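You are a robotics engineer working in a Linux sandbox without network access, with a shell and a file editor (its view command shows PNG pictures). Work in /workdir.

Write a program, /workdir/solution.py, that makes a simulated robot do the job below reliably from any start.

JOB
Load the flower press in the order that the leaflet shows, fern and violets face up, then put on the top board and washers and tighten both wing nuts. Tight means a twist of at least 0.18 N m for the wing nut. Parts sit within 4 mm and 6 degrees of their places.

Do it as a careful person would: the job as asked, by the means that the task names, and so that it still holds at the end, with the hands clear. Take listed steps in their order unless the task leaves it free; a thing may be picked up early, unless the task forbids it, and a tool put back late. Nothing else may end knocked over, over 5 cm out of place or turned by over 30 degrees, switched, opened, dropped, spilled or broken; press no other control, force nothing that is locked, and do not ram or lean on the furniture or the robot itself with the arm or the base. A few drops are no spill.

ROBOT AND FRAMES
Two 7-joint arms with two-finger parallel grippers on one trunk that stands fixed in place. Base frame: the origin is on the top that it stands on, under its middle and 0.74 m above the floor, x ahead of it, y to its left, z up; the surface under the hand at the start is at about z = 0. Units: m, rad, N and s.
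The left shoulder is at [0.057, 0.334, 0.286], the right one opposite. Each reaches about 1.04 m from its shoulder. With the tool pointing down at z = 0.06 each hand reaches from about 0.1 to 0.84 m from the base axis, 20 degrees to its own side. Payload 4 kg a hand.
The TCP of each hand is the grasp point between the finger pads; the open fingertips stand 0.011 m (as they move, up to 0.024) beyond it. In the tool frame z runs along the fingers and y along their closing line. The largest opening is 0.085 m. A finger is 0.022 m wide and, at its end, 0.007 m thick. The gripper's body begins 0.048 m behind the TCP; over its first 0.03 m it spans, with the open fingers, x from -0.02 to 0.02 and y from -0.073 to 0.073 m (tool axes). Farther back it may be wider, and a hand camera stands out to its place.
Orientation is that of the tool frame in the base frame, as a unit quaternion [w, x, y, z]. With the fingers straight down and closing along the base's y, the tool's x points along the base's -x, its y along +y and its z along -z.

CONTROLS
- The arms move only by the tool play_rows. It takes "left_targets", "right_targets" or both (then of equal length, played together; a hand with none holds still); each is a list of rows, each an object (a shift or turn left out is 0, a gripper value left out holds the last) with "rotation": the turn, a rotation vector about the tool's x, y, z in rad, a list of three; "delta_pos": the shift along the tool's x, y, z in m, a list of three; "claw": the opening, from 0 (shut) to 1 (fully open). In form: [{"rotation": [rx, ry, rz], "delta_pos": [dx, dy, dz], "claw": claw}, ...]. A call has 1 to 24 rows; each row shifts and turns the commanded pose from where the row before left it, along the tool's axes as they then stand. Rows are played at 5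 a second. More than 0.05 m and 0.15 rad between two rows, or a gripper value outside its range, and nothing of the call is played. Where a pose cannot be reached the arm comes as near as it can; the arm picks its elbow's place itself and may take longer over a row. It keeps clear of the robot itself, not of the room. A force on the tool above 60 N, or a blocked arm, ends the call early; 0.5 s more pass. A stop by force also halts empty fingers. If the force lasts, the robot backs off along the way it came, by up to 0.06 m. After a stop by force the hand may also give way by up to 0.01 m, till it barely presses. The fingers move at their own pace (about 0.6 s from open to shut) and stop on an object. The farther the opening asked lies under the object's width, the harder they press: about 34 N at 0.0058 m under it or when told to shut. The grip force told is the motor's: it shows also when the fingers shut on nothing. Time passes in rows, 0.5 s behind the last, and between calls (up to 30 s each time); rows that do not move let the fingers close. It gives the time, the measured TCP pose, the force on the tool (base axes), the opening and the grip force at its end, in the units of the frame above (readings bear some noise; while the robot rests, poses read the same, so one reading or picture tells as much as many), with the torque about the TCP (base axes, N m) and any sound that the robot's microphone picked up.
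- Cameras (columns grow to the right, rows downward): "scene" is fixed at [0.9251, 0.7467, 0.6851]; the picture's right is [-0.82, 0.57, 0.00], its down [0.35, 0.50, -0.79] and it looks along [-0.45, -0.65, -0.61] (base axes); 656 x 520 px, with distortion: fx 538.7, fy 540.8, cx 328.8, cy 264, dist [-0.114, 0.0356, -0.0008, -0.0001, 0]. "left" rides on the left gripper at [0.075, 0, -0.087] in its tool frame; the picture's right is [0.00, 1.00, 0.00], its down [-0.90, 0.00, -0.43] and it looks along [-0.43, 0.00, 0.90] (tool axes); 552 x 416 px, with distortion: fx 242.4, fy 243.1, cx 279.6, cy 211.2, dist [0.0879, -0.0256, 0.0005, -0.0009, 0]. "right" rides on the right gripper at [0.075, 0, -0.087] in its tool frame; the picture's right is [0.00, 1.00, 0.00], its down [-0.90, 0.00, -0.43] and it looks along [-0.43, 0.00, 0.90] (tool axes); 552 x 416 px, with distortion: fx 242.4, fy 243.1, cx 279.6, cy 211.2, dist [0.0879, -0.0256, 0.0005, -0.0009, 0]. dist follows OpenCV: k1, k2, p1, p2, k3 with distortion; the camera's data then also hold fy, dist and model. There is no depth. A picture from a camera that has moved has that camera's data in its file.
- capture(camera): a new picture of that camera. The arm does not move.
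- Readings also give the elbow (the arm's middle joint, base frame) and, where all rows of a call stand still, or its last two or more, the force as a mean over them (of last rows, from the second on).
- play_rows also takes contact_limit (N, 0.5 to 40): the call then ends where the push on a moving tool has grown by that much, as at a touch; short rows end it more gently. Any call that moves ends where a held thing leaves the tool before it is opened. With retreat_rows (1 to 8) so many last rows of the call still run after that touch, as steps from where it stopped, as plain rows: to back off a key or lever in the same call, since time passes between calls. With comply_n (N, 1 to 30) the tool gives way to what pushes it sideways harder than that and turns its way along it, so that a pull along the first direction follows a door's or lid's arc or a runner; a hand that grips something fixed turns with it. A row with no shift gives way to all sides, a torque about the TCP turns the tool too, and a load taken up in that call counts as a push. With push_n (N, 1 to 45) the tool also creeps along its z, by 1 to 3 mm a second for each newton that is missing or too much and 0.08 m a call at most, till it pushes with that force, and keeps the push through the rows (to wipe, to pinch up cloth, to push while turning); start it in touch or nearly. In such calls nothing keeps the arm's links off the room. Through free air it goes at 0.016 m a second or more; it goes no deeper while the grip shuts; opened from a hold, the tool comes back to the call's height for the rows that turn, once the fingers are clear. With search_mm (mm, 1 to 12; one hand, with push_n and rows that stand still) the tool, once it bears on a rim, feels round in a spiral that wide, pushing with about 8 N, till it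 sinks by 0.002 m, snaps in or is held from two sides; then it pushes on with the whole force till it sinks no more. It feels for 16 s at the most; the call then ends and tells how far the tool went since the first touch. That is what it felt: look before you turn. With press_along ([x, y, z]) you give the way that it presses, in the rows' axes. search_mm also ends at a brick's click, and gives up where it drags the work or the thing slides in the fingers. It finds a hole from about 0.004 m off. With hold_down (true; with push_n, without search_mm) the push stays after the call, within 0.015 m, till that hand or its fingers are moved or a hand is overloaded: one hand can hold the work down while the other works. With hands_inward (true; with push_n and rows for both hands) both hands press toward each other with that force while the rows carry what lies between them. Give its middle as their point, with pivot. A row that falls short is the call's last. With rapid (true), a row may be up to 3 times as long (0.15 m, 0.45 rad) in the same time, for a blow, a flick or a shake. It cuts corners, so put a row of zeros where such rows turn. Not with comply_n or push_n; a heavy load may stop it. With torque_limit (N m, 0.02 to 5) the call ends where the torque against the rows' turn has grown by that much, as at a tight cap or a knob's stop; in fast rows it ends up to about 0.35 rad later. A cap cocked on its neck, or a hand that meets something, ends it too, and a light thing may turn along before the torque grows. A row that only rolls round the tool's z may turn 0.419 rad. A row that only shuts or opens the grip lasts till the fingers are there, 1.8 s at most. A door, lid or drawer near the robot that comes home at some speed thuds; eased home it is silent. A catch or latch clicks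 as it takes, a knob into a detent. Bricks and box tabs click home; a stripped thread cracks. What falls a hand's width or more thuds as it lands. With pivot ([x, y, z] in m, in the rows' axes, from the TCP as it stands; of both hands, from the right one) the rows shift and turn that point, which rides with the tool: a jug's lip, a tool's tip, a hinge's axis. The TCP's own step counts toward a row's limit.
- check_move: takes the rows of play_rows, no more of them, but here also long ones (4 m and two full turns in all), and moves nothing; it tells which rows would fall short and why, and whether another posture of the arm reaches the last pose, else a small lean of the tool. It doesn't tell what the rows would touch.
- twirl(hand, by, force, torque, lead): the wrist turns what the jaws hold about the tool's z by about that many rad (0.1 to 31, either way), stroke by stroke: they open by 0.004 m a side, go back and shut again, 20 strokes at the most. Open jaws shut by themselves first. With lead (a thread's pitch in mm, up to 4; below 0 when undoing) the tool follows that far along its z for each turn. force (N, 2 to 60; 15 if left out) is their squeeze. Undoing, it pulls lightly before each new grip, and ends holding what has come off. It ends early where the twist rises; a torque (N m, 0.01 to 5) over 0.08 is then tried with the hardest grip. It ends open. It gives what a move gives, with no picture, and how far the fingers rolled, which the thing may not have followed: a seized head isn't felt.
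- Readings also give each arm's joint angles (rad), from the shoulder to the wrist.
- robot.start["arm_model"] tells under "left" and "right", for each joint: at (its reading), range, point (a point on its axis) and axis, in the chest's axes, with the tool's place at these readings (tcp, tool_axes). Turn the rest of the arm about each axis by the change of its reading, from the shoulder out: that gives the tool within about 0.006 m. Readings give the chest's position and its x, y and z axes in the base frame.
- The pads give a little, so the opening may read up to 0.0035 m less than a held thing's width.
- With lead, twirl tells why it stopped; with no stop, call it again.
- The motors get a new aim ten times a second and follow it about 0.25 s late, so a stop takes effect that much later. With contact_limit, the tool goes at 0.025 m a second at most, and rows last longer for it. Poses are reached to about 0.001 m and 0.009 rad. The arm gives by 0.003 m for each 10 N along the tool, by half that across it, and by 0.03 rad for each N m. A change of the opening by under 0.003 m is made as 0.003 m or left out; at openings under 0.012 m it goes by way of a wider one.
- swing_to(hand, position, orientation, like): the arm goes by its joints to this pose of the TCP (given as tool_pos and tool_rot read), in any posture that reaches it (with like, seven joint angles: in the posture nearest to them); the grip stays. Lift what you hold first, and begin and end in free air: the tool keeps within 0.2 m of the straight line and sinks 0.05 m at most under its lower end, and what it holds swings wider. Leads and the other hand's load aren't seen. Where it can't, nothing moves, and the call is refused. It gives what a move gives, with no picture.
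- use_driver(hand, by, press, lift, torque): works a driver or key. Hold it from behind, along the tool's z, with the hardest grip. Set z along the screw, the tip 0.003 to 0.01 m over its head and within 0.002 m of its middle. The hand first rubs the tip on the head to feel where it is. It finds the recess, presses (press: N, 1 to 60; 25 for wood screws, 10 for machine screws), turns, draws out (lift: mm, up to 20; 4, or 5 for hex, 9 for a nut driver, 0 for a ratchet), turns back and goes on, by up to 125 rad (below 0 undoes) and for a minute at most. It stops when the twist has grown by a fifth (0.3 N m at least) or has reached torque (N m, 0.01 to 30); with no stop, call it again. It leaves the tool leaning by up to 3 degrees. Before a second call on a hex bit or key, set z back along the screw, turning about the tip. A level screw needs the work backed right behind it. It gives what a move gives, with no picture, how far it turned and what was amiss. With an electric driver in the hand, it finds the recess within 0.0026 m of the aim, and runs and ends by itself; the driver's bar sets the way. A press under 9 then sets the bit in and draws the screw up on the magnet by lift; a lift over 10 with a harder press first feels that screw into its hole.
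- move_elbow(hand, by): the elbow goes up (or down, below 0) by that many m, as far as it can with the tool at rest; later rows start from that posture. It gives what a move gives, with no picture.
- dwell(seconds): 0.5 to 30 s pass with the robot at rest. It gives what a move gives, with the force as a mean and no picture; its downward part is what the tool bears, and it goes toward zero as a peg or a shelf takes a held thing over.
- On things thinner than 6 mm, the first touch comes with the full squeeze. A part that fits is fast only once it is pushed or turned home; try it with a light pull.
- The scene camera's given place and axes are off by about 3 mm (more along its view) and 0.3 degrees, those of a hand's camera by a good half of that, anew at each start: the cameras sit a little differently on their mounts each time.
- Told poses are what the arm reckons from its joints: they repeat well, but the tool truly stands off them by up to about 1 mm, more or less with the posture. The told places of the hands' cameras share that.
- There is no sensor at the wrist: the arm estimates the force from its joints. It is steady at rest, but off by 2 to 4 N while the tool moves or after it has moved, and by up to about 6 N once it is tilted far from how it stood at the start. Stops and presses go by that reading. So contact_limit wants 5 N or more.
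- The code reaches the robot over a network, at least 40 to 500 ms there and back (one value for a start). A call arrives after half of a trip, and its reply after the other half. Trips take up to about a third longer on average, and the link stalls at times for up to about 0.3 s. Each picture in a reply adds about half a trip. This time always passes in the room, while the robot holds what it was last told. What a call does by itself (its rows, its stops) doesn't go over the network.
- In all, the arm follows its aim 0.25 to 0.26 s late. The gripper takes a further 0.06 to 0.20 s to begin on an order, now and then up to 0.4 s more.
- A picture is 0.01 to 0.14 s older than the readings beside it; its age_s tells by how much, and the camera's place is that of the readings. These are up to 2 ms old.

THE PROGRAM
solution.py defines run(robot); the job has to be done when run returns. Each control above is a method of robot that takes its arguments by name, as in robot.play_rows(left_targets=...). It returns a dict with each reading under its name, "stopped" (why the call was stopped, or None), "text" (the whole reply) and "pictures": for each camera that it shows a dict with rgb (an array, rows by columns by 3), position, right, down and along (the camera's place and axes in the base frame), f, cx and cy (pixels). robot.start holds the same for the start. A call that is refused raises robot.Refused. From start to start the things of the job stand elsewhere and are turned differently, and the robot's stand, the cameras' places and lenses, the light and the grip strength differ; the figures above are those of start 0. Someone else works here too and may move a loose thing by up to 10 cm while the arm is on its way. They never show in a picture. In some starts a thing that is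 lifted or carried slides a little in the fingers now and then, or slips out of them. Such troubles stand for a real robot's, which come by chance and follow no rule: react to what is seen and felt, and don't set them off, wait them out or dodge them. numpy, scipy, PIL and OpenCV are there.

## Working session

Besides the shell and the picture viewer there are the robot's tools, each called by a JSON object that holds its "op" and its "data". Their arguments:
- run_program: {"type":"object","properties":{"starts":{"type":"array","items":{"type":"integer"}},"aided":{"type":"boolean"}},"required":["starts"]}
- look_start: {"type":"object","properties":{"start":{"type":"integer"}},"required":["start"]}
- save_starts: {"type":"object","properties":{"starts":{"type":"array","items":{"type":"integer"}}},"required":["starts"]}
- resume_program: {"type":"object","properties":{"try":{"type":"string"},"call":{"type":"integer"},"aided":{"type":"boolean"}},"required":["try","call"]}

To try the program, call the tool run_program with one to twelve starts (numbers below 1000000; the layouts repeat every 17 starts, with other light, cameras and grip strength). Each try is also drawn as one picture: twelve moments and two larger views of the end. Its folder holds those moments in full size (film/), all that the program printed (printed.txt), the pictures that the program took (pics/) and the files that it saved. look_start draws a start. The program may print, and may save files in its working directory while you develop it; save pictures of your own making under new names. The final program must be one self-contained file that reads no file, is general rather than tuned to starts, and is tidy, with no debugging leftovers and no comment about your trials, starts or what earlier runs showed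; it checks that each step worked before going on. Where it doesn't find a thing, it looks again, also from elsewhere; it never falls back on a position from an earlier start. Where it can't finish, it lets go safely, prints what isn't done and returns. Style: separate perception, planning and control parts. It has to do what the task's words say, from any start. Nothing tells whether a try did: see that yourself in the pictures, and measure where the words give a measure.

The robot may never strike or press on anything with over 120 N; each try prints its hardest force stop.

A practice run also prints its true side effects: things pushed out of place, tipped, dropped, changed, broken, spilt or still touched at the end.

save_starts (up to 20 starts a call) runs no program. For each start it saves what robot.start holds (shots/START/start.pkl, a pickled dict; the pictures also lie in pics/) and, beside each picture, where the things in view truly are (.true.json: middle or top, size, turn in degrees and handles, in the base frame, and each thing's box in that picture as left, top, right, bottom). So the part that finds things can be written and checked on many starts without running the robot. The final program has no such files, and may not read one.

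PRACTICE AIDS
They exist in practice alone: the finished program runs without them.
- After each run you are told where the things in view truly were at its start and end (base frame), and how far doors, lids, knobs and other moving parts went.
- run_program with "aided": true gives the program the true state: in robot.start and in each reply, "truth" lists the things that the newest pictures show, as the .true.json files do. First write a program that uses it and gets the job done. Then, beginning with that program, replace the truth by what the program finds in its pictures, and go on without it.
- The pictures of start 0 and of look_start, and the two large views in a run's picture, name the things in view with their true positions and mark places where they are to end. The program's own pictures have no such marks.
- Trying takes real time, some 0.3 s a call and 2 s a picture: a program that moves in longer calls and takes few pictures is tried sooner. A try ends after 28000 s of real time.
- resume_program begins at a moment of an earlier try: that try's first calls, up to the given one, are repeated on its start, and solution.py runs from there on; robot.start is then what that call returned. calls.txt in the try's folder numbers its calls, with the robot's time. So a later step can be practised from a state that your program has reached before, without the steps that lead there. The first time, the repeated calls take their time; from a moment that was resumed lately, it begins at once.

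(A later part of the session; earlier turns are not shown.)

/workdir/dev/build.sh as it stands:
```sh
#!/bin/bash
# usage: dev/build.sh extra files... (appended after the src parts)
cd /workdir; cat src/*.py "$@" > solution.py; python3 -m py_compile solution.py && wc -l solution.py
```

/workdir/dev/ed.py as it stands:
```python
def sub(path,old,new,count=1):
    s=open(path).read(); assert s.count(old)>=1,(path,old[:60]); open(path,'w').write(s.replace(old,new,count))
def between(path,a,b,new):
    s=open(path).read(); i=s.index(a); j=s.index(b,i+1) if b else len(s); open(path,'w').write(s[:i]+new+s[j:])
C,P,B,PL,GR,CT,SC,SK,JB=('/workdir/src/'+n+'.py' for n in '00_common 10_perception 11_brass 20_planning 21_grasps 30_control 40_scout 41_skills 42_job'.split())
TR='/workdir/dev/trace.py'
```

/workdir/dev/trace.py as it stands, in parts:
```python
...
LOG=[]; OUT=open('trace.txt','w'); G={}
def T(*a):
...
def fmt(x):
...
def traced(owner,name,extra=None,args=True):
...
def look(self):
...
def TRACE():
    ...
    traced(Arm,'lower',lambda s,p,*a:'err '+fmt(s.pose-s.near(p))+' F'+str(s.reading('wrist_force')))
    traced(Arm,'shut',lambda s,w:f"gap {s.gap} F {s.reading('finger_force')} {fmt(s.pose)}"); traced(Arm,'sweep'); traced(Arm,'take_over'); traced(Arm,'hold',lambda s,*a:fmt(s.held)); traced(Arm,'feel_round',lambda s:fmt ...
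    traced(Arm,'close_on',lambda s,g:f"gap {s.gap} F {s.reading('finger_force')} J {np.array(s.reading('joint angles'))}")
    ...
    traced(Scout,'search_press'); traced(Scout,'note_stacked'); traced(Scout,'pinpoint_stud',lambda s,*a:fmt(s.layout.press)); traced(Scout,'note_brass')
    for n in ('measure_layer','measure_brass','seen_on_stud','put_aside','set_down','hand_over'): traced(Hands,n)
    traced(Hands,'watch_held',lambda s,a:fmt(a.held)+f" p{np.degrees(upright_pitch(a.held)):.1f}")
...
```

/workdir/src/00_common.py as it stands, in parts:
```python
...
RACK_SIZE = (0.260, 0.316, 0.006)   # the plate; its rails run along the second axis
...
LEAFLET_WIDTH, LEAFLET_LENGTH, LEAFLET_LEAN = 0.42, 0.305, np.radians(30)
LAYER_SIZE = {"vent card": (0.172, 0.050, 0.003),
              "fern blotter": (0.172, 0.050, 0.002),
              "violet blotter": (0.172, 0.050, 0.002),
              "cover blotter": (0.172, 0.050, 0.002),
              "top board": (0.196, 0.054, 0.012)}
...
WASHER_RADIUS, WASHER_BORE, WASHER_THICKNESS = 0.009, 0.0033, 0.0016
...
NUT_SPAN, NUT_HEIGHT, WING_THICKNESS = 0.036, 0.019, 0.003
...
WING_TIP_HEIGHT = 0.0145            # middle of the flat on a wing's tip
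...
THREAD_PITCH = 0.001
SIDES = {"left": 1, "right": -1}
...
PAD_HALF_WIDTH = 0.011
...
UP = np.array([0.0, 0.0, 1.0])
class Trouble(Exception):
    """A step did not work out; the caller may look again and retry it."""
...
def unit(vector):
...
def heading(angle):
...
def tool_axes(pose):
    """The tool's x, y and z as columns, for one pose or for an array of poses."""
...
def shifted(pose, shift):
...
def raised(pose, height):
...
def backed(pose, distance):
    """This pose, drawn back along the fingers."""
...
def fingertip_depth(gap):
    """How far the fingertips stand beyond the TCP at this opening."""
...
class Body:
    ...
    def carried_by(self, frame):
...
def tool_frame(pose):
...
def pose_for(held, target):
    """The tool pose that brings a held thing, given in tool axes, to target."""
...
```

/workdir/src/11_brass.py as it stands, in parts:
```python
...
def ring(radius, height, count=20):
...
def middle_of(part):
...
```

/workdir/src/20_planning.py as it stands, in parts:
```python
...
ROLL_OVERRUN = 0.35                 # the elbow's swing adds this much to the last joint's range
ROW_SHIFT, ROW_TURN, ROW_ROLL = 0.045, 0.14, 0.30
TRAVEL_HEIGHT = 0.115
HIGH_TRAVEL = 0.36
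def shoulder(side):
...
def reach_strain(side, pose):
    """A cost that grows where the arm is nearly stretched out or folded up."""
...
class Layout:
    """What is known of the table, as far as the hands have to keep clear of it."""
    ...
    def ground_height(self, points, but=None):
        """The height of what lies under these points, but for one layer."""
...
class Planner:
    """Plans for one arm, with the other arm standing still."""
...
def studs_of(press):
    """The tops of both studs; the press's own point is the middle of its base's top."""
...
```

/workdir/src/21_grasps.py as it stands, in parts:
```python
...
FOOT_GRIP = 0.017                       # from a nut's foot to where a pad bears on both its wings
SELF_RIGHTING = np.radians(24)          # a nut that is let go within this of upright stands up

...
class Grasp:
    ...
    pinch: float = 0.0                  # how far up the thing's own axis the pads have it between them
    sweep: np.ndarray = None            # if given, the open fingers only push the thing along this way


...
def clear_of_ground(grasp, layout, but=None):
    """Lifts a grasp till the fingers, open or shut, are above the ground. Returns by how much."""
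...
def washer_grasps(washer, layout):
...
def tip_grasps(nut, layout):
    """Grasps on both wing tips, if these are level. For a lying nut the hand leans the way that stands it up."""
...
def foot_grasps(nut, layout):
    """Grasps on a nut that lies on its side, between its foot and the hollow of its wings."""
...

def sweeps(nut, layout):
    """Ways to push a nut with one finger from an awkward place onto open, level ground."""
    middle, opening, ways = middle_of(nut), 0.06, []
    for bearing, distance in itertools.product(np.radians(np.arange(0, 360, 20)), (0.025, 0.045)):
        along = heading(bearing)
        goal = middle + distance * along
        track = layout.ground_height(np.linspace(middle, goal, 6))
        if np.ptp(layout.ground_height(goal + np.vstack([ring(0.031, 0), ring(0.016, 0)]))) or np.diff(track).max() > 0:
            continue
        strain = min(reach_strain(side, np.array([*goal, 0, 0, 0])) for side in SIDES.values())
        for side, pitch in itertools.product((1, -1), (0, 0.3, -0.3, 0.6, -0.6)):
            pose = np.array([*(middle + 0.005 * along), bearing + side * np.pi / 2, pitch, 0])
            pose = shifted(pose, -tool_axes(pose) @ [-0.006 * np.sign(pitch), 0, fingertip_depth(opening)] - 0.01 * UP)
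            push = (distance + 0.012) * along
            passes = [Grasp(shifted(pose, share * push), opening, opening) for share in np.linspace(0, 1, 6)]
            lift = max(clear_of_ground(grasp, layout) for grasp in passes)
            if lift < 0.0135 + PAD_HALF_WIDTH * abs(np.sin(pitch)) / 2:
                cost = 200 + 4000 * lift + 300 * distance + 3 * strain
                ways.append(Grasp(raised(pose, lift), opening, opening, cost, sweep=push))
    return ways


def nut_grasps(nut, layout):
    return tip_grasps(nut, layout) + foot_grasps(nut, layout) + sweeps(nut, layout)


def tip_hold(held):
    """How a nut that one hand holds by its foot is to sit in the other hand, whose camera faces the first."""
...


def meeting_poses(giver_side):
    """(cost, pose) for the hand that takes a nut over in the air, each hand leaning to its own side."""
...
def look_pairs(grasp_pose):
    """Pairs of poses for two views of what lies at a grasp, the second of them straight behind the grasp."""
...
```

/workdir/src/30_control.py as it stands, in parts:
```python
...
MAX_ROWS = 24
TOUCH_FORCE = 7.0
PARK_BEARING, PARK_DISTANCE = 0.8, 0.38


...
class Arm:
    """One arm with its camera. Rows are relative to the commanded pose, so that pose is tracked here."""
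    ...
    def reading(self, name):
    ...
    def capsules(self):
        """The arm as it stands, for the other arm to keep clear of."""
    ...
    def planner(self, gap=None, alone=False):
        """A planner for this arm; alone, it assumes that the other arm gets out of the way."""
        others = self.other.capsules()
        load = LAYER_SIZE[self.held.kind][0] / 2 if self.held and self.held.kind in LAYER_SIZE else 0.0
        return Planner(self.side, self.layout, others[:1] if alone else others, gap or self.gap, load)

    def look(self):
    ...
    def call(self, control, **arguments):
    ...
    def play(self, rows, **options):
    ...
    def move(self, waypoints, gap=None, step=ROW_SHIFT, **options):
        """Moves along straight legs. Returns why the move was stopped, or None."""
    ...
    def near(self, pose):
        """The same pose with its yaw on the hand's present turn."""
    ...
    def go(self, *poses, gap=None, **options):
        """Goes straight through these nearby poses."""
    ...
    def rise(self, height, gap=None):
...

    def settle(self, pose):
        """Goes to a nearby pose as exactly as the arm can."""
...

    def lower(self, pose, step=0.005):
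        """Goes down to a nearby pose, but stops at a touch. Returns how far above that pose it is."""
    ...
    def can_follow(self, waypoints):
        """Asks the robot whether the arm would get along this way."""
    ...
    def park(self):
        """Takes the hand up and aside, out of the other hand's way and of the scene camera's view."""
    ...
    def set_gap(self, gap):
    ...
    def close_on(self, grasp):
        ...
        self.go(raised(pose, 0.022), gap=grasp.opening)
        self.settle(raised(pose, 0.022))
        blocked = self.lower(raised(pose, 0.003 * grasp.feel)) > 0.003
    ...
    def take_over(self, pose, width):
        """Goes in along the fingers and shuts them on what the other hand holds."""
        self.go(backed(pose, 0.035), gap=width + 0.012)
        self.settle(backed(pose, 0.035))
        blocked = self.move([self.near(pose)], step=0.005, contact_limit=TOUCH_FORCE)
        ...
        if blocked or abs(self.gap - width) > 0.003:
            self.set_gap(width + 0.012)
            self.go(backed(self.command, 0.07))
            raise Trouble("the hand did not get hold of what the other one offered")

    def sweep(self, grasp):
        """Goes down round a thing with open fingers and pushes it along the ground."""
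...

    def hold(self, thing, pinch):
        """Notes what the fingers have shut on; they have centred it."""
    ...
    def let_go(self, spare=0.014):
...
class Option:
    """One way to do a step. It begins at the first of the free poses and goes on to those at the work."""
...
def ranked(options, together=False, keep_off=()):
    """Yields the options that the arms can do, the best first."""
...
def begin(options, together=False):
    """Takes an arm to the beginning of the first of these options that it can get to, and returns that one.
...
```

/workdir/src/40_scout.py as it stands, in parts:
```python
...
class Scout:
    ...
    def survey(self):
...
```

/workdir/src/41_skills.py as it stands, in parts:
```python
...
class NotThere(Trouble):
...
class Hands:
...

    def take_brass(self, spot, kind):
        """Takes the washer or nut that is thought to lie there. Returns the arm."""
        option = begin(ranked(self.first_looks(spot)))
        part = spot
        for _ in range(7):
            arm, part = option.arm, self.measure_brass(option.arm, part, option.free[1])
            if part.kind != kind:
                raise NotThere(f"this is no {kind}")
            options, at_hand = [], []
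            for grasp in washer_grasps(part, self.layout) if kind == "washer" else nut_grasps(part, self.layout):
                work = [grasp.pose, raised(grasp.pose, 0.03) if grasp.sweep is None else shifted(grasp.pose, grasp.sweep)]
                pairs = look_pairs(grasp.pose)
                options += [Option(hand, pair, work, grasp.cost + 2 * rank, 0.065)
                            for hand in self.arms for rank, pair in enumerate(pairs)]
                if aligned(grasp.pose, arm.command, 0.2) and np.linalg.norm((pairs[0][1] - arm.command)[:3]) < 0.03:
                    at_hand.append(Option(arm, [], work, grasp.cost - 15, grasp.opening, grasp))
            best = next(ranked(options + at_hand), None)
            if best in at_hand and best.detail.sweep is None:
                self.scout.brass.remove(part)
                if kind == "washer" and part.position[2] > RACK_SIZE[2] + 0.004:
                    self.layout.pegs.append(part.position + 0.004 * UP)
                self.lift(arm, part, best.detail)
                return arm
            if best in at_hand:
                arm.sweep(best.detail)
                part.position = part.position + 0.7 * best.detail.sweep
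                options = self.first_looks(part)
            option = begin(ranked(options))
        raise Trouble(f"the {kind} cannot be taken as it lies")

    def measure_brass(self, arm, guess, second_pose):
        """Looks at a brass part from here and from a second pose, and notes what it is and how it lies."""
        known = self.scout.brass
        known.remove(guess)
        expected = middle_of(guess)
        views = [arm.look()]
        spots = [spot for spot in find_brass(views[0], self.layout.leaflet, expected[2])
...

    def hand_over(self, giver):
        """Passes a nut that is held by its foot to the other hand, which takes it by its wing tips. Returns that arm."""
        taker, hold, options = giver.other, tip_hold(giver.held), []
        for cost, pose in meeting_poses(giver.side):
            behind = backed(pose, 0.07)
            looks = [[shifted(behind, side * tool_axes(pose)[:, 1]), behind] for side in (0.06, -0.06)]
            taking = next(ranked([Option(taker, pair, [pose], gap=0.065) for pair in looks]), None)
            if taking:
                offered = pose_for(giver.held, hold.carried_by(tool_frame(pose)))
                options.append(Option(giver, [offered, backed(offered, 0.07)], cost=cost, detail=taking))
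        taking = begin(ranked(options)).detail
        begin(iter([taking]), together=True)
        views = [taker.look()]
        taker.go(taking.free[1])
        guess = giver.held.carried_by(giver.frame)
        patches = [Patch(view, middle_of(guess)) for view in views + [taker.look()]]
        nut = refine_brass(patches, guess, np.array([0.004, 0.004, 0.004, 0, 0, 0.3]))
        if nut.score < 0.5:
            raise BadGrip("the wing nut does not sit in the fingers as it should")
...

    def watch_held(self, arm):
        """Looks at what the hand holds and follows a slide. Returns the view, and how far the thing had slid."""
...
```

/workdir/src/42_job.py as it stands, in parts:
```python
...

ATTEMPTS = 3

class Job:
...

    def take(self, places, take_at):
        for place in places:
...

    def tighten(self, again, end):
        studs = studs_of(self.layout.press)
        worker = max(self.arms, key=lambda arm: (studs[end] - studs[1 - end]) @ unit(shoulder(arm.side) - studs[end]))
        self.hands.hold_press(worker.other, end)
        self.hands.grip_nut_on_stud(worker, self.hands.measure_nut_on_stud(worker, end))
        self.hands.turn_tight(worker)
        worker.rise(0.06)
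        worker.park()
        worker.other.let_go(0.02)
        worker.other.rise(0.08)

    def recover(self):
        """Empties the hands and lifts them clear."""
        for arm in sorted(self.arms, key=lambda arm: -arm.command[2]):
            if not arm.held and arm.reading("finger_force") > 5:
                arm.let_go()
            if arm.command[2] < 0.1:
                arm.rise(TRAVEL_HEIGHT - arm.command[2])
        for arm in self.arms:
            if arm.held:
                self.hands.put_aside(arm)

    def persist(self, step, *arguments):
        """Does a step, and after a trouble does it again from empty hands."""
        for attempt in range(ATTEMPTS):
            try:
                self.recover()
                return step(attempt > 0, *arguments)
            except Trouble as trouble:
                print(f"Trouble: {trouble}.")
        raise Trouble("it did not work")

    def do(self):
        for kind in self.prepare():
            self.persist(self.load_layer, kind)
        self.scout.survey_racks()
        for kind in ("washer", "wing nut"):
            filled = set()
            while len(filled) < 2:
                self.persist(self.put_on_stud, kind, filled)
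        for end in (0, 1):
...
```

```bash
cd /workdir && cat > /tmp/e1.py <<'EOF'
exec(open('/workdir/dev/ed.py').read())
# planner: the parked arm's upper arm
sub(CT,'''        """A planner for this arm; alone, it assumes that the other arm gets out of the way."""
        others = self.other.capsules()
        load = LAYER_SIZE[self.held.kind][0] / 2 if self.held and self.held.kind in LAYER_SIZE else 0.0
        return Planner(self.side, self.layout, others[:1] if alone else others, gap or self.gap, load)
''','''        """A planner for this arm; alone, it assumes that the other arm will be parked."""
        others, root = self.other.capsules(), shoulder(-self.side)
        if alone:
            others = [others[0], (root, root + [0.09, 0.0, 0.41], 0.05)]
        load = LAYER_SIZE[self.held.kind][0] / 2 if self.held and self.held.kind in LAYER_SIZE else 0.0
        return Planner(self.side, self.layout, others, gap or self.gap, load)
''')
sub(CT,'''    def settle(self, pose):''','''    def get_clear(self):
        """Lifts the hand off the table, aslant if the way straight up is barred."""
        for aside in [np.zeros(3), *ring(0.04, 0, 8)]:
            goal = shifted(self.command, aside + (TRAVEL_HEIGHT - self.command[2]) * UP)
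            if self.command[2] < TRAVEL_HEIGHT - 0.015 and (not aside.any() or self.can_follow([goal])):
                self.move([goal])

    def settle(self, pose):''')
sub(CT,'''    def hold(self, thing, pinch):''','''    def turn_tight(self):
        """Runs the nut between the fingers down its thread till it takes the tightening torque."""
        for _ in range(5):
            reply = self.call("twirl", hand=self.name, by=31, force=15, torque=TIGHTENING_TORQUE, lead=1000 * THREAD_PITCH)
            self.command = self.pose
            if "rose to the torque" in (reply["stopped"] or ""):
                return
        raise Trouble("the wing nut does not get tight")

    def hold(self, thing, pinch):''')
sub(CT,'TOUCH_FORCE = 7.0\n','TOUCH_FORCE = 7.0\nTIGHTENING_TORQUE = 0.27             # half as much again as the job asks for\n')
sub(PL,'ROW_SHIFT, ROW_TURN, ROW_ROLL = 0.045, 0.14, 0.30','ROW_SHIFT, ROW_TURN = 0.045, 0.14')
between(CT,'    def sweep(self, grasp):','    def turn_tight','''    def sweep(self, start, end):
        """Goes down round a thing with open fingers and pushes it along the ground."""
        self.go(raised(start, 0.022))
        if self.lower(start) < 0.003:
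            self.move([self.near(end)], step=0.005, contact_limit=TOUCH_FORCE)
            self.go(shifted(self.command, 0.004 * unit(start[:3] - end[:3])))
        self.rise(0.06)

''')
sub(GR,'''    sweep: np.ndarray = None            # if given, the open fingers only push the thing along this way
''','')
between(GR,'def sweeps(nut, layout):','def tip_hold','''def sweeps(nut, layout):
    """(cost, start, end) of ways to push a nut with one finger from an awkward place onto open, level ground."""
    middle, ways = middle_of(nut), []
    for bearing, distance in itertools.product(np.radians(np.arange(0, 360, 20)), (0.02, 0.03, 0.045)):
        along = heading(bearing)
        goal = middle + distance * along
        track = layout.ground_height(np.linspace(middle, goal, 6))
        if np.ptp(layout.ground_height(goal + np.vstack([ring(0.028, 0), ring(0.016, 0)]))) or np.diff(track).max() > 0:
            continue
        strain = min(reach_strain(side, np.array([*goal, 0, 0, 0])) for side in SIDES.values())
        for side, pitch in itertools.product((1, -1), (0, 0.3, -0.3, 0.6, -0.6)):
            start = np.array([*(middle + 0.005 * along), bearing + side * np.pi / 2, pitch, 0])
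            tips = tool_axes(start) @ [-0.006 * np.sign(pitch), 0, fingertip_depth(SWEEP_GAP)]
            start, push = shifted(start, -tips - 0.01 * UP), (distance + 0.012) * along
            lift = max(clear_of_ground(Grasp(shifted(start, share * push), SWEEP_GAP, SWEEP_GAP), layout)
                       for share in np.linspace(0, 1, 6))
            if lift < 0.0135 + PAD_HALF_WIDTH * abs(np.sin(pitch)) / 2:
                start = raised(start, lift)
                ways.append((4000 * lift + 300 * distance + 3 * strain, start, shifted(start, push)))
    return ways


def brass_grasps(part, layout):
    return washer_grasps(part, layout) if part.kind == "washer" else tip_grasps(part, layout) + foot_grasps(part, layout)


''')
sub(GR,'SELF_RIGHTING =','SWEEP_GAP = 0.06\nSELF_RIGHTING =')
between(SK,'    def take_brass(self','    def measure_brass','''    def take_brass(self, spot, kind):
        """Takes the washer or nut that is thought to lie there. Returns the arm."""
        part, options = spot, self.first_looks(spot)
        for looks in range(7):
            option = begin(ranked(options))
            arm, part = option.arm, self.measure_brass(option.arm, part, option.free[1])
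            if part.kind != kind:
                raise NotThere(f"this is no {kind}")
            options, at_hand = [], []
            for grasp in brass_grasps(part, self.layout):
                work, pairs = [grasp.pose, raised(grasp.pose, 0.03)], look_pairs(grasp.pose)
                options += [Option(hand, pair, work, grasp.cost + 2 * rank, 0.065)
                            for hand in self.arms for rank, pair in enumerate(pairs)]
                if aligned(grasp.pose, arm.command, 0.2) and np.linalg.norm((pairs[0][1] - arm.command)[:3]) < 0.03:
                    at_hand.append(Option(arm, [], work, grasp.cost - 15 * (1 + looks), grasp.opening, grasp))
            best = next(ranked(options + at_hand), None)
            if best in at_hand:
                self.scout.brass.remove(part)
                if kind == "washer" and part.position[2] > RACK_SIZE[2] + 0.004:
                    self.layout.pegs.append(part.position + 0.004 * UP)
                self.lift(arm, part, best.detail)
                return arm
            if best is None:
                self.sweep_free(part)
                options = self.first_looks(part)
        raise Trouble(f"the {kind} cannot be taken as it lies")

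    def sweep_free(self, part):
        """Pushes a part that the fingers cannot get at to where they can."""
        option = begin(ranked([Option(arm, [raised(start, 0.06)], [start, end, raised(end, 0.07)], cost, SWEEP_GAP)
                               for cost, start, end in sweeps(part, self.layout) for arm in self.arms]))
        start, end = option.work[:2]
        option.arm.sweep(start, end)
        part.position = part.position + 0.7 * (end - start)[:3]

''')
between(SK,'    def hand_over(self','    def watch_held','''    def hand_over(self, giver):
        """Passes a nut that is held by its foot to the other hand, which takes it by its wing tips. Returns that arm."""
        taker, hold, options = giver.other, tip_hold(giver.held), []
        for cost, pose in meeting_poses(giver.side):
            taking = next(ranked([Option(taker, [backed(pose, 0.07)], [pose], gap=NUT_SPAN + 0.014)]), None)
            if taking:
                offered = pose_for(giver.held, hold.carried_by(tool_frame(pose)))
                options.append(Option(giver, [offered, backed(offered, 0.07)], cost=cost, detail=taking))
        begin(iter([begin(ranked(options)).detail]), together=True)
        self.watch_held(giver)
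        nut = giver.held.carried_by(giver.frame)
        taker.take_over(pose_for(hold, nut), NUT_SPAN)
        taker.hold(nut, WING_TIP_HEIGHT)
        giver.let_go(0.008)
        giver.go(backed(giver.command, 0.07))
        return taker

''')
sub(CT,'''        self.go(backed(pose, 0.035), gap=width + 0.012)
        self.settle''','''        self.settle''')
sub(CT,'''            self.set_gap(width + 0.012)
            self.go(backed(self.command, 0.07))''','''            self.set_gap(width + 0.014)
            self.go(backed(self.command, 0.07))''')
between(JB,'ATTEMPTS = 3','    def take(self','''ATTEMPTS = 7


class Job:
    def __init__(self, robot):
        self.layout = Layout(floor=LEAFLET_LENGTH * np.cos(LEAFLET_LEAN) + 0.01)
        readings = dict(robot.start)
        self.arms = [Arm(robot, name, readings, self.layout) for name in SIDES]
        self.arms[0].other, self.arms[1].other = self.arms[::-1]
        self.scout = Scout(robot, self.arms, self.layout)
        self.hands = Hands(self.arms, self.layout, self.scout)
        self.order = None

    def prepare(self, again):
        for arm in self.arms:
            if not again:
                arm.rise(HIGH_TRAVEL - arm.command[2])
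        self.order = self.order or self.scout.survey()
        for arm in self.arms:
            if not arm.mount.any():
                self.scout.calibrate(arm)

''')
between(JB,'    def tighten(self',None,'''    def tighten(self, again, end):
        hands, studs = self.hands, studs_of(self.layout.press)
        worker = max(self.arms, key=lambda arm: (studs[end] - studs[1 - end]) @ unit(shoulder(arm.side) - studs[end]))
        hands.hold_press(worker.other, end)
        hands.grip_nut_on_stud(worker, hands.measure_nut_on_stud(worker, end))
        worker.turn_tight()
        worker.rise(0.06)
        nut = hands.measure_nut_on_stud(worker, end)
        worker.park()
        worker.other.let_go(0.02)
        worker.other.rise(0.08)
        if nut.position[2] > self.layout.stack_top + WASHER_THICKNESS + 0.003:
            raise Trouble("the wing nut has stuck above its washer")

    def recover(self):
        """Empties the hands and lifts them clear."""
        for arm in sorted(self.arms, key=lambda arm: -arm.command[2]):
            if not arm.held and arm.reading("finger_force") > 5:
                arm.let_go()
            arm.get_clear()
        for arm in self.arms:
            if arm.held:
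                self.hands.put_aside(arm)

    def persist(self, step, *arguments):
        """Does a step, and after a trouble does it again from empty hands."""
        for attempt in range(ATTEMPTS):
            try:
                self.recover()
                return step(attempt > 0, *arguments)
            except (Trouble, ValueError, cv2.error) as trouble:
                print(f"Trouble: {trouble}.")
        raise Trouble(f"a step failed {ATTEMPTS} times")

    def load_layers(self):
        for kind in self.order:
            self.persist(self.load_layer, kind)

    def put_on_both(self, kind):
        filled = set()
        while len(filled) < 2:
            self.persist(self.put_on_stud, kind, filled)

    def tighten_both(self):
        """The first nut is tightened once more, since the second may have eased it."""
        for end in (0, 1, 0):
            self.persist(self.tighten, end)

    def leave(self):
        with suppress(Trouble):
            self.recover()
        for arm in self.arms:
            with suppress(Trouble):
                arm.park()

    def do(self):
        stages = [("finding the things", lambda: self.persist(self.prepare)),
                  ("loading the layers and the top board", self.load_layers),
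                  ("finding the washers and the wing nuts", self.scout.survey_racks),
                  ("putting on the washers", lambda: self.put_on_both("washer")),
                  ("putting on the wing nuts", lambda: self.put_on_both("wing nut")),
                  ("tightening the wing nuts", self.tighten_both)]
        try:
            while stages:
                stages[0][1]()
                stages.pop(0)
            print("Done: the press is loaded and both wing nuts are tight.")
        except Trouble as trouble:
            print(f"Giving up, as {trouble}. Not done: {', '.join(name for name, _ in stages)}.")
        finally:
            self.leave()


def run(robot):
    Job(robot).do()
''')
sub(TR,"traced(Arm,'sweep');","traced(Arm,'sweep'); traced(Arm,'turn_tight',lambda s:fmt(s.pose)); ")
sub(TR,"('measure_layer',","('measure_nut_on_stud','measure_layer',")
EOF
python3 /tmp/e1.py && cat > dev/exp2.py <<'EOF'

def tq(w,n=8):
    z=[]
    for _ in range(n):
        w.call('dwell',seconds=0.5); z.append((w.reading('wrist_torque')[2],w.other.reading('wrist_torque')[2]))
    return np.round(np.mean(z,0),3).tolist(),np.round(np.std(z,0),3).tolist()
def tw(worker,torque,by=31):
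    r=worker.call('twirl',hand=worker.name,by=by,force=15,torque=torque,lead=1.0); worker.command=worker.pose
    T('twirl',torque,'rolled',r['fingers rolled'],r['strokes'],r['stopped'],fmt(worker.pose),r['text'][r['text'].find('chest axes'):].replace('\n',' | ')[60:400])
    v=worker.look(); T([(t['centre'],t['yaw']) for t in LOG[-1][1].get('truth',[]) if t['name']=='wing nut']); return r
def probe(self):
    if G.get('probe'):
        worker=self
        T('open',tq(worker)); worker.play([{'claw':0.0}]); worker.play([{},{}]); T('shut',worker.gap,tq(worker))
        for k in range(6):
            worker.go(worker.command-[0,0,0,0.02,0,0]); worker.look(); T('step',k,round(np.degrees(worker.pose[3]),2),worker.gap,tq(worker),[t['yaw'] for t in LOG[-1][1].get('truth',[]) if t['name'] in('wing nut','press base')])
        worker.let_go(); worker.command=worker.pose
        for t in (0.27,0.35,0.5,0.7,1.0,1.4): tw(worker,t,6)
    else: _tt(self)
_tt=Arm.turn_tight; Arm.turn_tight=probe
_tb=Job.tighten_both
def tb(self):
    _tb(self); G['probe']=True; self.tighten(False,1)
Job.tighten_both=tb
EOF
dev/build.sh dev/trace.py dev/exp2.py && python3 dev/lint.py
```

```text
2357 solution.py
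undefined set()
unused set()
unknown attrs set()
long lines 19
```

{"op": "run_program", "data": {"starts": [5,3,8,9], "aided": true}}

```text
start 5: the program ran to its end; ended at 183 s after 99 calls; force stops 0; side effects: none; picture: runs/025_start5/film.png
truly, at the start (base frame, m): press base middle [0.418, -0.006, 0.032], turned 112.0 degrees; vent card middle [0.353, -0.261, 0.016], turned 43.0 degrees; fern blotter middle [0.599, 0.203, 0.015], turned 48.0 degrees; cover blotter middle [0.242, -0.141, 0.015], turned 43.0 degrees; vent card middle [0.186, -0.08, 0.016], turned 43.0 degrees; violet blotter middle [0.298, -0.201, 0.015], turned 43.0 degrees; cover blotter middle [0.722, 0.094, 0.015], turned 48.0 degrees; vent card middle [0.66, 0.149, 0.016], turned 48.0 degrees; top board middle [0.538, 0.258, 0.02], turned 48.0 degrees; washer middle [0.144, -0.233, 0.015], turned 43.0 degrees; washer middle [0.689, 0.303, 0.015], turned 48.0 degrees; wing nut middle [0.199, -0.291, 0.016], turned 133.0 degrees; wing nut middle [0.749, 0.249, 0.016], turned 138.0 degrees; right sheet rack middle [0.647, 0.195, 0.009], turned 48.0 degrees; flower press leaflet middle [0.227, 0.2, 0.133], turned 42.0 degrees; left sheet rack middle [0.251, -0.188, 0.009], turned 43.0 degrees
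truly, at the end (base frame, m): press base middle [0.418, -0.006, 0.032], turned 112.0 degrees; vent card middle [0.353, -0.261, 0.016], turned 43.0 degrees; fern blotter middle [0.383, 0.004, 0.023], turned 42.0 degrees; cover blotter middle [0.242, -0.141, 0.015], turned 43.0 degrees; vent card middle [0.418, -0.007, 0.022], turned 113.0 degrees; violet blotter middle [0.298, -0.201, 0.015], turned 43.0 degrees; cover blotter middle [0.722, 0.094, 0.015], turned 48.0 degrees; vent card middle [0.66, 0.149, 0.016], turned 48.0 degrees; top board middle [0.538, 0.258, 0.02], turned 48.0 degrees; washer middle [0.144, -0.233, 0.015], turned 43.0 degrees; washer middle [0.689, 0.303, 0.015], turned 48.0 degrees; wing nut middle [0.199, -0.291, 0.016], turned 133.0 degrees; wing nut middle [0.749, 0.249, 0.016], turned 138.0 degrees
Trouble: the fern blotter slipped out of the left hand.
Trouble: no arm can get there.
Trouble: no arm can get there.
Trouble: no arm can get there.
Trouble: no arm can get there.
Trouble: no arm can get there.
Trouble: no arm can get there.
Giving up, as a step failed 7 times. Not done: loading the layers and the top board, finding the washers and the wing nuts, putting on the washers, putting on the wing nuts, tightening the wing nuts.
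robot time 182.0 cpu 8 pics 22

start 3: the program ran to its end; ended at 783 s after 550 calls; force stops 1, the hardest at 69 N; side effects: none; picture: runs/025_start3/film.png
truly, at the start (base frame, m): press base middle [0.45, -0.02, 0.032], turned 90.0 degrees; vent card middle [0.598, -0.289, 0.016], turned 80.0 degrees; fern blotter middle [0.431, 0.245, 0.015], turned 96.0 degrees; cover blotter middle [0.437, -0.26, 0.015], turned 80.0 degrees; vent card middle [0.356, -0.246, 0.016], turned 80.0 degrees; violet blotter middle [0.518, -0.274, 0.015], turned 80.0 degrees; cover blotter middle [0.595, 0.263, 0.015], turned 96.0 degrees; vent card middle [0.513, 0.254, 0.016], turned 96.0 degrees; top board middle [0.35, 0.237, 0.02], turned 96.0 degrees; washer middle [0.414, -0.392, 0.015], turned 80.0 degrees; washer middle [0.418, 0.379, 0.015], turned 96.0 degrees; wing nut middle [0.515, -0.401, 0.013], turned 78.0 degrees; wing nut middle [0.497, 0.387, 0.016], turned -174.0 degrees; right sheet rack middle [0.469, 0.276, 0.009], turned 96.0 degrees; left sheet rack middle [0.473, -0.293, 0.009], turned 80.0 degrees; flower press leaflet middle [0.17, -0.014, 0.133], turned 92.0 degrees
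truly, at the end (base frame, m): press base middle [0.45, -0.021, 0.032], turned 90.0 degrees; vent card middle [0.451, -0.021, 0.035], turned 90.0 degrees; fern blotter middle [0.45, -0.02, 0.024], turned 90.0 degrees; cover blotter middle [0.45, -0.021, 0.032], turned 90.0 degrees; vent card middle [0.45, -0.02, 0.021], turned -89.0 degrees; violet blotter middle [0.451, -0.021, 0.031], turned 90.0 degrees; cover blotter middle [0.45, -0.021, 0.026], turned 90.0 degrees; vent card middle [0.449, -0.02, 0.028], turned 90.0 degrees; top board middle [0.45, -0.02, 0.042], turned 90.0 degrees; washer middle [0.45, -0.092, 0.049], turned 157.0 degrees; washer middle [0.449, 0.051, 0.049], turned 14.0 degrees; wing nut middle [0.449, 0.051, 0.066], turned -5.0 degrees; wing nut middle [0.497, 0.387, 0.016], turned -174.0 degrees
Trouble: no arm can get there.
Trouble: it is nowhere to be seen.
Trouble: the left arm was stopped: it fell short.
Trouble: the left arm was stopped: stopped in row 2 (left hand): the force on the tool passed its limit at 69 N (the readings are from after the stop); the commanded pose is now the measured one.
Trouble: the left arm was stopped: it fell short.
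Trouble: it is nowhere to be seen.
Trouble: it is nowhere to be seen.
Giving up, as a step failed 7 times. Not done: putting on the wing nuts, tightening the wing nuts.
robot time 782.9 cpu 30 pics 126

start 8: the program ran to its end; ended at 1275 s after 644 calls; force stops 0; side effects: none; picture: runs/025_start8/film.png
truly, at the start (base frame, m): press base middle [0.426, -0.018, 0.032], turned 110.0 degrees; vent card middle [0.374, -0.245, 0.016], turned 45.0 degrees; fern blotter middle [0.604, 0.223, 0.015], turned 40.0 degrees; cover blotter middle [0.258, -0.129, 0.015], turned 45.0 degrees; vent card middle [0.2, -0.071, 0.016], turned 45.0 degrees; violet blotter middle [0.316, -0.187, 0.015], turned 45.0 degrees; cover blotter middle [0.71, 0.097, 0.015], turned 40.0 degrees; vent card middle [0.657, 0.16, 0.016], turned 40.0 degrees; top board middle [0.552, 0.286, 0.02], turned 40.0 degrees; washer middle [0.164, -0.225, 0.015], turned 45.0 degrees; washer middle [0.707, 0.308, 0.015], turned 40.0 degrees; wing nut middle [0.215, -0.327, 0.007], turned -93.0 degrees; wing nut middle [0.759, 0.247, 0.016], turned 130.0 degrees; flower press leaflet middle [0.274, 0.24, 0.133], turned 45.0 degrees; left sheet rack middle [0.269, -0.177, 0.009], turned 45.0 degrees; right sheet rack middle [0.651, 0.208, 0.009], turned 40.0 degrees
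truly, at the end (base frame, m): press base middle [0.421, -0.013, 0.032], turned 105.0 degrees; vent card middle [0.421, -0.012, 0.035], turned 105.0 degrees; fern blotter middle [0.421, -0.014, 0.024], turned -75.0 degrees; cover blotter middle [0.421, -0.014, 0.026], turned 105.0 degrees; vent card middle [0.421, -0.014, 0.021], turned -74.0 degrees; violet blotter middle [0.421, -0.012, 0.031], turned 105.0 degrees; cover blotter middle [0.421, -0.012, 0.033], turned 105.0 degrees; vent card middle [0.421, -0.012, 0.028], turned 106.0 degrees; top board middle [0.421, -0.013, 0.043], turned -74.0 degrees; washer middle [0.44, -0.082, 0.049], turned 83.0 degrees; washer middle [0.401, 0.056, 0.049], turned -97.0 degrees; wing nut middle [0.44, -0.083, 0.06], turned 175.0 degrees; wing nut middle [0.401, 0.056, 0.06], turned 150.0 degrees
Trouble: the wing nut is not on its stud.
Done: the press is loaded and both wing nuts are tight.
robot time 1274.8 cpu 26 pics 111

start 9: the program ran to its end; ended at 722 s after 536 calls; force stops 0; side effects: none; picture: runs/025_start9/film.png
truly, at the start (base frame, m): press base middle [0.45, 0.08, 0.032], turned 90.0 degrees; vent card middle [0.596, -0.163, 0.016], turned 88.0 degrees; fern blotter middle [0.439, 0.325, 0.015], turned 93.0 degrees; cover blotter middle [0.432, -0.158, 0.015], turned 88.0 degrees; vent card middle [0.35, -0.156, 0.016], turned 88.0 degrees; violet blotter middle [0.514, -0.161, 0.015], turned 88.0 degrees; cover blotter middle [0.602, 0.335, 0.015], turned 93.0 degrees; vent card middle [0.52, 0.33, 0.016], turned 93.0 degrees; top board middle [0.357, 0.32, 0.02], turned 93.0 degrees; washer middle [0.429, -0.292, 0.015], turned 88.0 degrees; washer middle [0.432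, 0.459, 0.015], turned 93.0 degrees; wing nut middle [0.469, -0.33, 0.007], turned -115.0 degrees; wing nut middle [0.39, 0.48, 0.008], turned -9.0 degrees; left sheet rack middle [0.472, -0.186, 0.009], turned 88.0 degrees; right sheet rack middle [0.478, 0.354, 0.009], turned 93.0 degrees; flower press leaflet middle [0.183, 0.013, 0.133], turned 95.0 degrees
truly, at the end (base frame, m): press base middle [0.453, 0.074, 0.032], turned 86.0 degrees; fern blotter middle [0.454, 0.073, 0.024], turned 86.0 degrees; cover blotter middle [0.454, 0.074, 0.032], turned 86.0 degrees; vent card middle [0.455, 0.075, 0.021], turned 86.0 degrees; violet blotter middle [0.454, 0.073, 0.031], turned 86.0 degrees; cover blotter middle [0.454, 0.073, 0.026], turned 86.0 degrees; vent card middle [0.454, 0.073, 0.028], turned 86.0 degrees; top board middle [0.454, 0.075, 0.042], turned 86.0 degrees; washer middle [0.448, 0.001, 0.049], turned 157.0 degrees; washer middle [0.458, 0.145, 0.049], turned -116.0 degrees; wing nut middle [0.449, 0.124, 0.054], turned -35.0 degrees; wing nut middle [0.46, 0.021, 0.054], turned 147.0 degrees
Trouble: the cover blotter slipped out of the left hand.
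Trouble: the fingers did not shut on it squarely.
Trouble: the fingers did not shut on it squarely.
Trouble: the washer is not on its stud.
Trouble: the wing nut is not on its stud.
Trouble: the wing nut is not on its stud.
Trouble: no arm can get there.
Trouble: no arm can get there.
Trouble: no arm can get there.
Trouble: no arm can get there.
Trouble: no arm can get there.
Giving up, as a step failed 7 times. Not done: putting on the wing nuts, tightening the wing nuts.
robot time 721.6 cpu 31 pics 110
```

```bash
cd /workdir; grep -n -A200 'put_on_stud False wing nut' runs/025_start8/trace.txt | tail -n 5 | cut -c1-100 >/dev/null; awk '/@call.*tighten/{c++} c>=1' runs/025_start8/trace.txt | cut -c1-330 | grep -v ' settle'
```

```text
 488.4 @call 400 tighten 0
 489.9 begin  -> Opt(left [423.6 -11.5 115. ][107.   0.   0.] c2) 
 489.9 measure_press V79 -> True <press base [423.7 -12.3  20. ] y107.1 t0.0 r0 s1.00>
 495.1 lower left [397.1  74.3  54.6][107.1  28.    0. ] -> -0.0003 err [ 0.   0.1 -0.3][-0.1 -0.1 -0.2] F[-1.9, -0.6, -2.7]
 498.4 shut left 0.0540 -> None gap 0.054 F 24.0 [397.   74.3  54.5][107.1  27.9   0.2]
 498.4 close_on left Grasp([397.1  74.3  54.6][107.1  28.    0. ] feel=False c2) -> None gap 0.054 F 24.0 J [-0.1  0.7 -0.7  2.3 -0.6 -0.1  1.5]
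 501.5 begin  -> Opt(right [ 444.9 -151.2  154. ][270.   0.   0.] c0) 
 503.5 seen_on_stud (V80,V81) wing nut 0 -> <wing nut [444.3 -80.3  56.5] y-160.1 t0.0 r0 s0.68> 
 503.5 measure_nut_on_stud right 0 -> <wing nut [444.3 -80.3  56.5] y-160.1 t0.0 r0 s0.68> 
 505.1 begin  -> Opt(right [444.3 -80.3 121.9][-70.1   0.    0. ] c0) 
 508.5 lower right [444.3 -80.3  86.9][-70.1   0.    0. ] -> 0.0003 err [-0.1  0.1  0.3][-0.1  0.1 -0.1] F[2.0, 0.6, 1.2]
 512.2 shut right 0.0360 -> None gap 0.0359 F 24.1 [444.  -80.3  87.1][-70.   0.  -0.]
 512.2 close_on right Grasp([444.3 -80.3  86.9][-70.1   0.    0. ] feel=False c0) -> None gap 0.0359 F 24.1 J [ 0.4  0.6 -0.2  1.8  0.2  0.8  1.2]
 512.2     twirl None 
 577.9     twirl None 
 637.5     twirl the grip shut on nothing 
 694.5     twirl the twist at the wrist rose to the torque asked for 
 708.7 turn_tight right -> None [442.2 -82.2  83.5][ 9.3 -0.1  0.6]
 712.7 begin  -> Opt(right [444.9 -11.2 154. ][90.  0.  0.] c0) 
 713.9 seen_on_stud (V82,V83) wing nut 0 -> <wing nut [441.4 -82.6  51. ] y-164.7 t0.0 r0 s0.68> 
 713.9 measure_nut_on_stud right 0 -> <wing nut [441.4 -82.6  51. ] y-164.7 t0.0 r0 s0.68> 
 721.2 tighten False 0 -> None ======
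 721.2 @call 437 tighten 1
 729.5 begin  -> Opt(right [423.7 -12.3 115. ][107.1   0.    0. ] c2) 
 729.5 measure_press V84 -> True <press base [421.6 -13.   20. ] y106.2 t0.0 r0 s1.00>
 736.3 lower right [ 447.3 -101.4   53.7][106.2 -35.    0. ] -> -0.0003 err [ 0.2 -0.6 -0.3][ 0.3 -0.1 -0.2] F[2.2, 0.1, 0.7]
 739.2 shut right 0.0540 -> None gap 0.054 F 24.6 [ 447.9 -101.7   53.9][106.5 -34.9   0.1]
 739.2 close_on right Grasp([ 447.3 -101.4   53.7][106.2 -35.    0. ] feel=False c2) -> None gap 0.054 F 24.6 J [ 0.2  0.8  0.1  1.9 -1.   0.9 -0.6]
 743.0 begin  -> Opt(left [401.5 126.2 154. ][90.  0.  0.] c0) 
 744.9 seen_on_stud (V85,V86) wing nut 1 -> <wing nut [402.1  56.1  56.5] y-165.0 t0.0 r0 s0.71> 
 744.9 measure_nut_on_stud left 1 -> <wing nut [402.1  56.1  56.5] y-165.0 t0.0 r0 s0.71> 
 746.4 begin  -> Opt(left [402.1  56.1 121.9][-255.    0.    0.] c0) 
 749.7 lower left [402.1  56.1  86.9][-255.    0.    0.] -> -0.0002 err [-0.1  0.1 -0.2][0.1 0.1 0.2] F[-0.5, 1.7, -1.0]
 752.7 shut left 0.0360 -> None gap 0.0359 F 24.8 [402.5  56.2  86.7][105.1   0.    0.2]
 752.7 close_on left Grasp([402.1  56.1  86.9][-255.    0.    0.] feel=False c0) -> None gap 0.0359 F 24.8 J [ 0.5  0.6 -0.2  1.8  0.2  0.7  0.4]
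 752.7     twirl None 
 815.9     twirl None 
 875.8     twirl the grip shut on nothing 
 932.8     twirl the twist at the wrist rose to the torque asked for 
 943.9 turn_tight left -> None [403.8  56.9  76.9][375.9   0.8   0.5]
 947.7 begin  -> Opt(left [436.5 116.8 154. ][60.  0.  0.] c0) 
 949.0 seen_on_stud (V87,V88) wing nut 1 -> <wing nut [402.9  56.6  50.5] y-144.2 t0.0 r0 s0.66> 
 949.0 measure_nut_on_stud left 1 -> <wing nut [402.9  56.6  50.5] y-144.2 t0.0 r0 s0.66> 
 956.9 tighten False 1 -> None ======
 956.9 @call 478 tighten 0
 964.9 begin  -> Opt(left [421.6 -13.  115. ][106.2   0.    0. ] c2) 
 964.9 measure_press V89 -> True <press base [422.6 -13.1  20. ] y105.6 t0.0 r0 s1.00>
 970.8 lower left [398.2  74.2  54.6][105.6  28.    0. ] -> -0.0003 err [ 0.1  0.8 -0.3][ 0.1 -0.2  0. ] F[-1.4, 0.9, -2.7]
 974.2 shut left 0.0540 -> None gap 0.054 F 24.4 [398.1  74.7  54.6][465.8  27.9  -0.1]
 974.2 close_on left Grasp([398.2  74.2  54.6][105.6  28.    0. ] feel=False c2) -> None gap 0.054 F 24.4 J [-0.   0.7 -0.6  2.3  0.9 -0.1  0. ]
 978.9 begin  -> Opt(right [ 407.  -143.1  154. ][240.   0.   0.] c0) 
 980.1 seen_on_stud (V90,V91) wing nut 0 -> <wing nut [441.3 -82.6  49.9] y-165.3 t0.0 r0 s0.65> 
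 980.1 measure_nut_on_stud right 0 -> <wing nut [441.3 -82.6  49.9] y-165.3 t0.0 r0 s0.65> 
 982.3 begin  -> Opt(right [441.3 -82.6 115.3][-75.3   0.    0. ] c0) 
 985.5 lower right [441.3 -82.6  80.3][-75.3   0.    0. ] -> -0.0004 err [-0.5 -0.8 -0.4][-0.1 -0.1  0.1] F[1.4, -0.9, 0.2]
 988.9 shut right 0.0360 -> None gap 0.0359 F 23.5 [441.  -83.4  80.4][284.5  -0.1   0.1]
 988.9 close_on right Grasp([441.3 -82.6  80.3][-75.3   0.    0. ] feel=False c0) -> None gap 0.0359 F 23.5 J [ 0.4  0.7 -0.3  1.8  0.2  0.7  1. ]
 988.9     twirl the grip shut on nothing 
1010.3     twirl the twist at the wrist rose to the torque asked for 
1031.5 turn_tight right -> None [440.5 -82.8  76.5][156.1  -0.    0.2]
1034.0 begin  -> Opt(right [372.  -82.5 154. ][180.   0.   0.] c0) 
1036.0 seen_on_stud (V92,V93) wing nut 0 -> <wing nut [440.9 -82.9  49.9] y174.8 t0.0 r0 s0.64> 
1036.0 measure_nut_on_stud right 0 -> <wing nut [440.9 -82.9  49.9] y174.8 t0.0 r0 s0.64> 
1043.7 tighten False 0 -> None ======
1052.1 begin  -> Opt(right [422.6 -13.1 115. ][105.6   0.    0. ] c2) 
1052.1 measure_press V94 -> True <press base [421.4 -13.8  20. ] y105.4 t0.0 r0 s1.00>
1058.1 lower right [ 445.8 -102.6   53.7][105.4 -35.    0. ] -> -0.0000 err [-0.6  0.4 -0. ][ 0.   0.2 -0. ] F[1.2, -1.0, 0.8]
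1061.1 shut right 0.0540 -> None gap 0.054 F 24.4 [ 445.8 -102.6   53.8][105.5 -34.8   0.2]
1061.1 close_on right Grasp([ 445.8 -102.6   53.7][105.4 -35.    0. ] feel=False c2) -> None gap 0.054 F 24.4 J [-0.   0.8 -0.2  1.9 -0.8  0.7 -0.8]
1065.8 begin  -> Opt(left [402.3 125.6 154. ][90.  0.  0.] c0) 
1067.0 seen_on_stud (V95,V96) wing nut 1 -> <wing nut [402.9  56.3  50.6] y-145.0 t0.0 r0 s0.70> 
1067.0 measure_nut_on_stud left 1 -> <wing nut [402.9  56.3  50.6] y-145.0 t0.0 r0 s0.70> 
1069.1 begin  -> Opt(left [402.9  56.3 116. ][-235.    0.    0.] c0) 
1072.3 lower left [402.9  56.3  81. ][-235.    0.    0.] -> -0.0001 err [-0.   0.2 -0.1][-0.2 -0.1  0.1] F[-1.9, 0.2, -2.1]
1075.4 shut left 0.0360 -> None gap 0.0359 F 23.8 [403.1  56.7  81.2][485.2  -0.1   0.1]
1075.4 close_on left Grasp([402.9  56.3  81. ][-235.    0.    0.] feel=False c0) -> None gap 0.0359 F 23.8 J [-1.9 -0.9 -2.1  1.8 -0.9  1.   1.1]
1075.4     dwell None 
1076.5     dwell None 
1077.8     dwell None 
1078.9     dwell None 
1080.0     dwell None 
1081.1     dwell None 
1082.2     dwell None 
1083.3     dwell None 
1084.5 open ([0.264, -0.09], [0.086, 0.12])
1086.3     dwell None 
1087.4     dwell None 
1088.5     dwell None 
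1089.7     dwell None 
1090.8     dwell None 
1091.9     dwell None 
1093.0     dwell None 
1094.1     dwell None 
1095.2 shut 0.0359 ([0.27, -0.066], [0.078, 0.127])
1096.0     dwell None 
1097.3     dwell None 
1098.5     dwell None 
1099.6     dwell None 
1100.7     dwell None 
1101.8     dwell None 
1102.9     dwell None 
1104.0     dwell None 
1105.2 step 0 484.05 0.0359 ([0.192, -0.092], [0.086, 0.104]) [105.0, 174.0, -145.0]
1106.1     dwell None 
1107.4     dwell None 
1108.6     dwell None 
1109.7     dwell None 
1110.8     dwell None 
1111.9     dwell None 
1113.0     dwell None 
1114.1     dwell None 
1115.3 step 1 483.03 0.0359 ([0.219, -0.115], [0.074, 0.053]) [105.0, 174.0, -145.0]
1116.8     dwell None 
1118.2     dwell None 
1119.3     dwell None 
1120.4     dwell None 
1121.5     dwell None 
1122.6     dwell None 
1123.7     dwell None 
1124.9     dwell None 
1126.0 step 2 482.0 0.0359 ([0.166, 0.111], [0.081, 0.12]) [105.0, 174.0, -145.0]
1126.8     dwell None 
1128.1     dwell None 
1129.2     dwell None 
1130.3     dwell None 
1131.5     dwell None 
1132.6     dwell None 
1133.7     dwell None 
1134.8     dwell None 
1135.9 step 3 480.67 0.0359 ([0.011, 0.258], [0.093, 0.091]) [105.0, 174.0, -144.0]
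1136.8     dwell None 
1138.0     dwell None 
1139.2     dwell None 
1140.3     dwell None 
1141.4     dwell None 
1142.5     dwell None 
1143.7     dwell None 
1144.8     dwell None 
1145.9 step 4 479.33 0.0359 ([0.006, 0.247], [0.057, 0.107]) [105.0, 175.0, -144.0]
1146.7     dwell None 
1148.0     dwell None 
1149.1     dwell None 
1150.2     dwell None 
1151.4     dwell None 
1152.5     dwell None 
1153.6     dwell None 
1154.7     dwell None 
1155.8 step 5 478.51 0.0359 ([0.021, 0.234], [0.046, 0.105]) [105.0, 175.0, -144.0]
1157.7     twirl the grip shut on nothing 
1176.6 twirl 0.27 rolled 1.518 2 the grip shut on nothing [400.9  56.5  77.9][433.2  -0.2   0.1] 0]] | fingers rolled: 1.518 | strokes: 2 | stopped: the grip shut on nothing
1176.6 [([0.439, -0.082, 0.06], 175.0), ([0.401, 0.057, 0.06], -128.0)]
1176.6     twirl the twist at the wrist rose to the torque asked for 
1198.2 twirl 0.35 rolled 1.676 2 the twist at the wrist rose to the torque asked for [400.8  56.   77.6][383.7  -0.   -0.1] 0]] | fingers rolled: 1.676 | strokes: 2 | stopped: the twist at the wrist rose to the torque asked for
1198.2 [([0.44, -0.082, 0.06], 175.0), ([0.402, 0.057, 0.06], -133.0)]
1198.2     twirl the twist at the wrist rose to the torque asked for 
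1227.0 twirl 0.5 rolled 0.75 3 the twist at the wrist rose to the torque asked for [402.2  57.   77.8][504.7   0.1   1.5] 0]] | fingers rolled: 0.75 | strokes: 3 | stopped: the twist at the wrist rose to the torque asked for
1227.0 [([0.44, -0.082, 0.06], 174.0), ([0.404, 0.057, 0.06], 170.0)]
1227.0     twirl the twist at the wrist rose to the torque asked for 
1240.0 twirl 0.7 rolled 0.471 2 the twist at the wrist rose to the torque asked for [405.6  58.9  77.3][477.2  -0.4   1.5] 0]] | fingers rolled: 0.471 | strokes: 2 | stopped: the twist at the wrist rose to the torque asked for
1240.0 [([0.441, -0.083, 0.06], 173.0), ([0.407, 0.057, 0.06], 152.0)]
1240.0     twirl the grip shut on nothing 
1257.2 twirl 1.0 rolled 1.222 2 the grip shut on nothing [415.8  64.6  75.4][403.1  -1.5  -0.1] 0]] | fingers rolled: 1.222 | strokes: 2 | stopped: the grip shut on nothing
1257.2 [([0.439, -0.083, 0.06], 175.0), ([0.4, 0.056, 0.06], 150.0)]
1257.2     twirl the jaws are shut, and hold nothing 
1259.5 twirl 1.4 rolled 0.0 0 the jaws are shut, and hold nothing [416.   64.4  75.4][403.1  -1.5  -0.1] 0]] | fingers rolled: 0.0 | strokes: 0 | stopped: the jaws are shut, and hold nothing
1259.5 [([0.439, -0.083, 0.06], 175.0), ([0.4, 0.056, 0.06], 150.0)]
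1259.5 turn_tight left -> None [415.9  64.4  75.3][403.1  -1.5  -0.1]
1262.0 begin  -> Opt(left [462.9  90.6 154. ][30.  0.  0.] c0) 
1264.0 seen_on_stud (V109,V110) wing nut 1 -> <wing nut [400.6  56.2  50.5] y150.8 t0.0 r0 s0.69> 
1264.0 measure_nut_on_stud left 1 -> <wing nut [400.6  56.2  50.5] y150.8 t0.0 r0 s0.69> 
1271.5 tighten False 1 -> None ======
```

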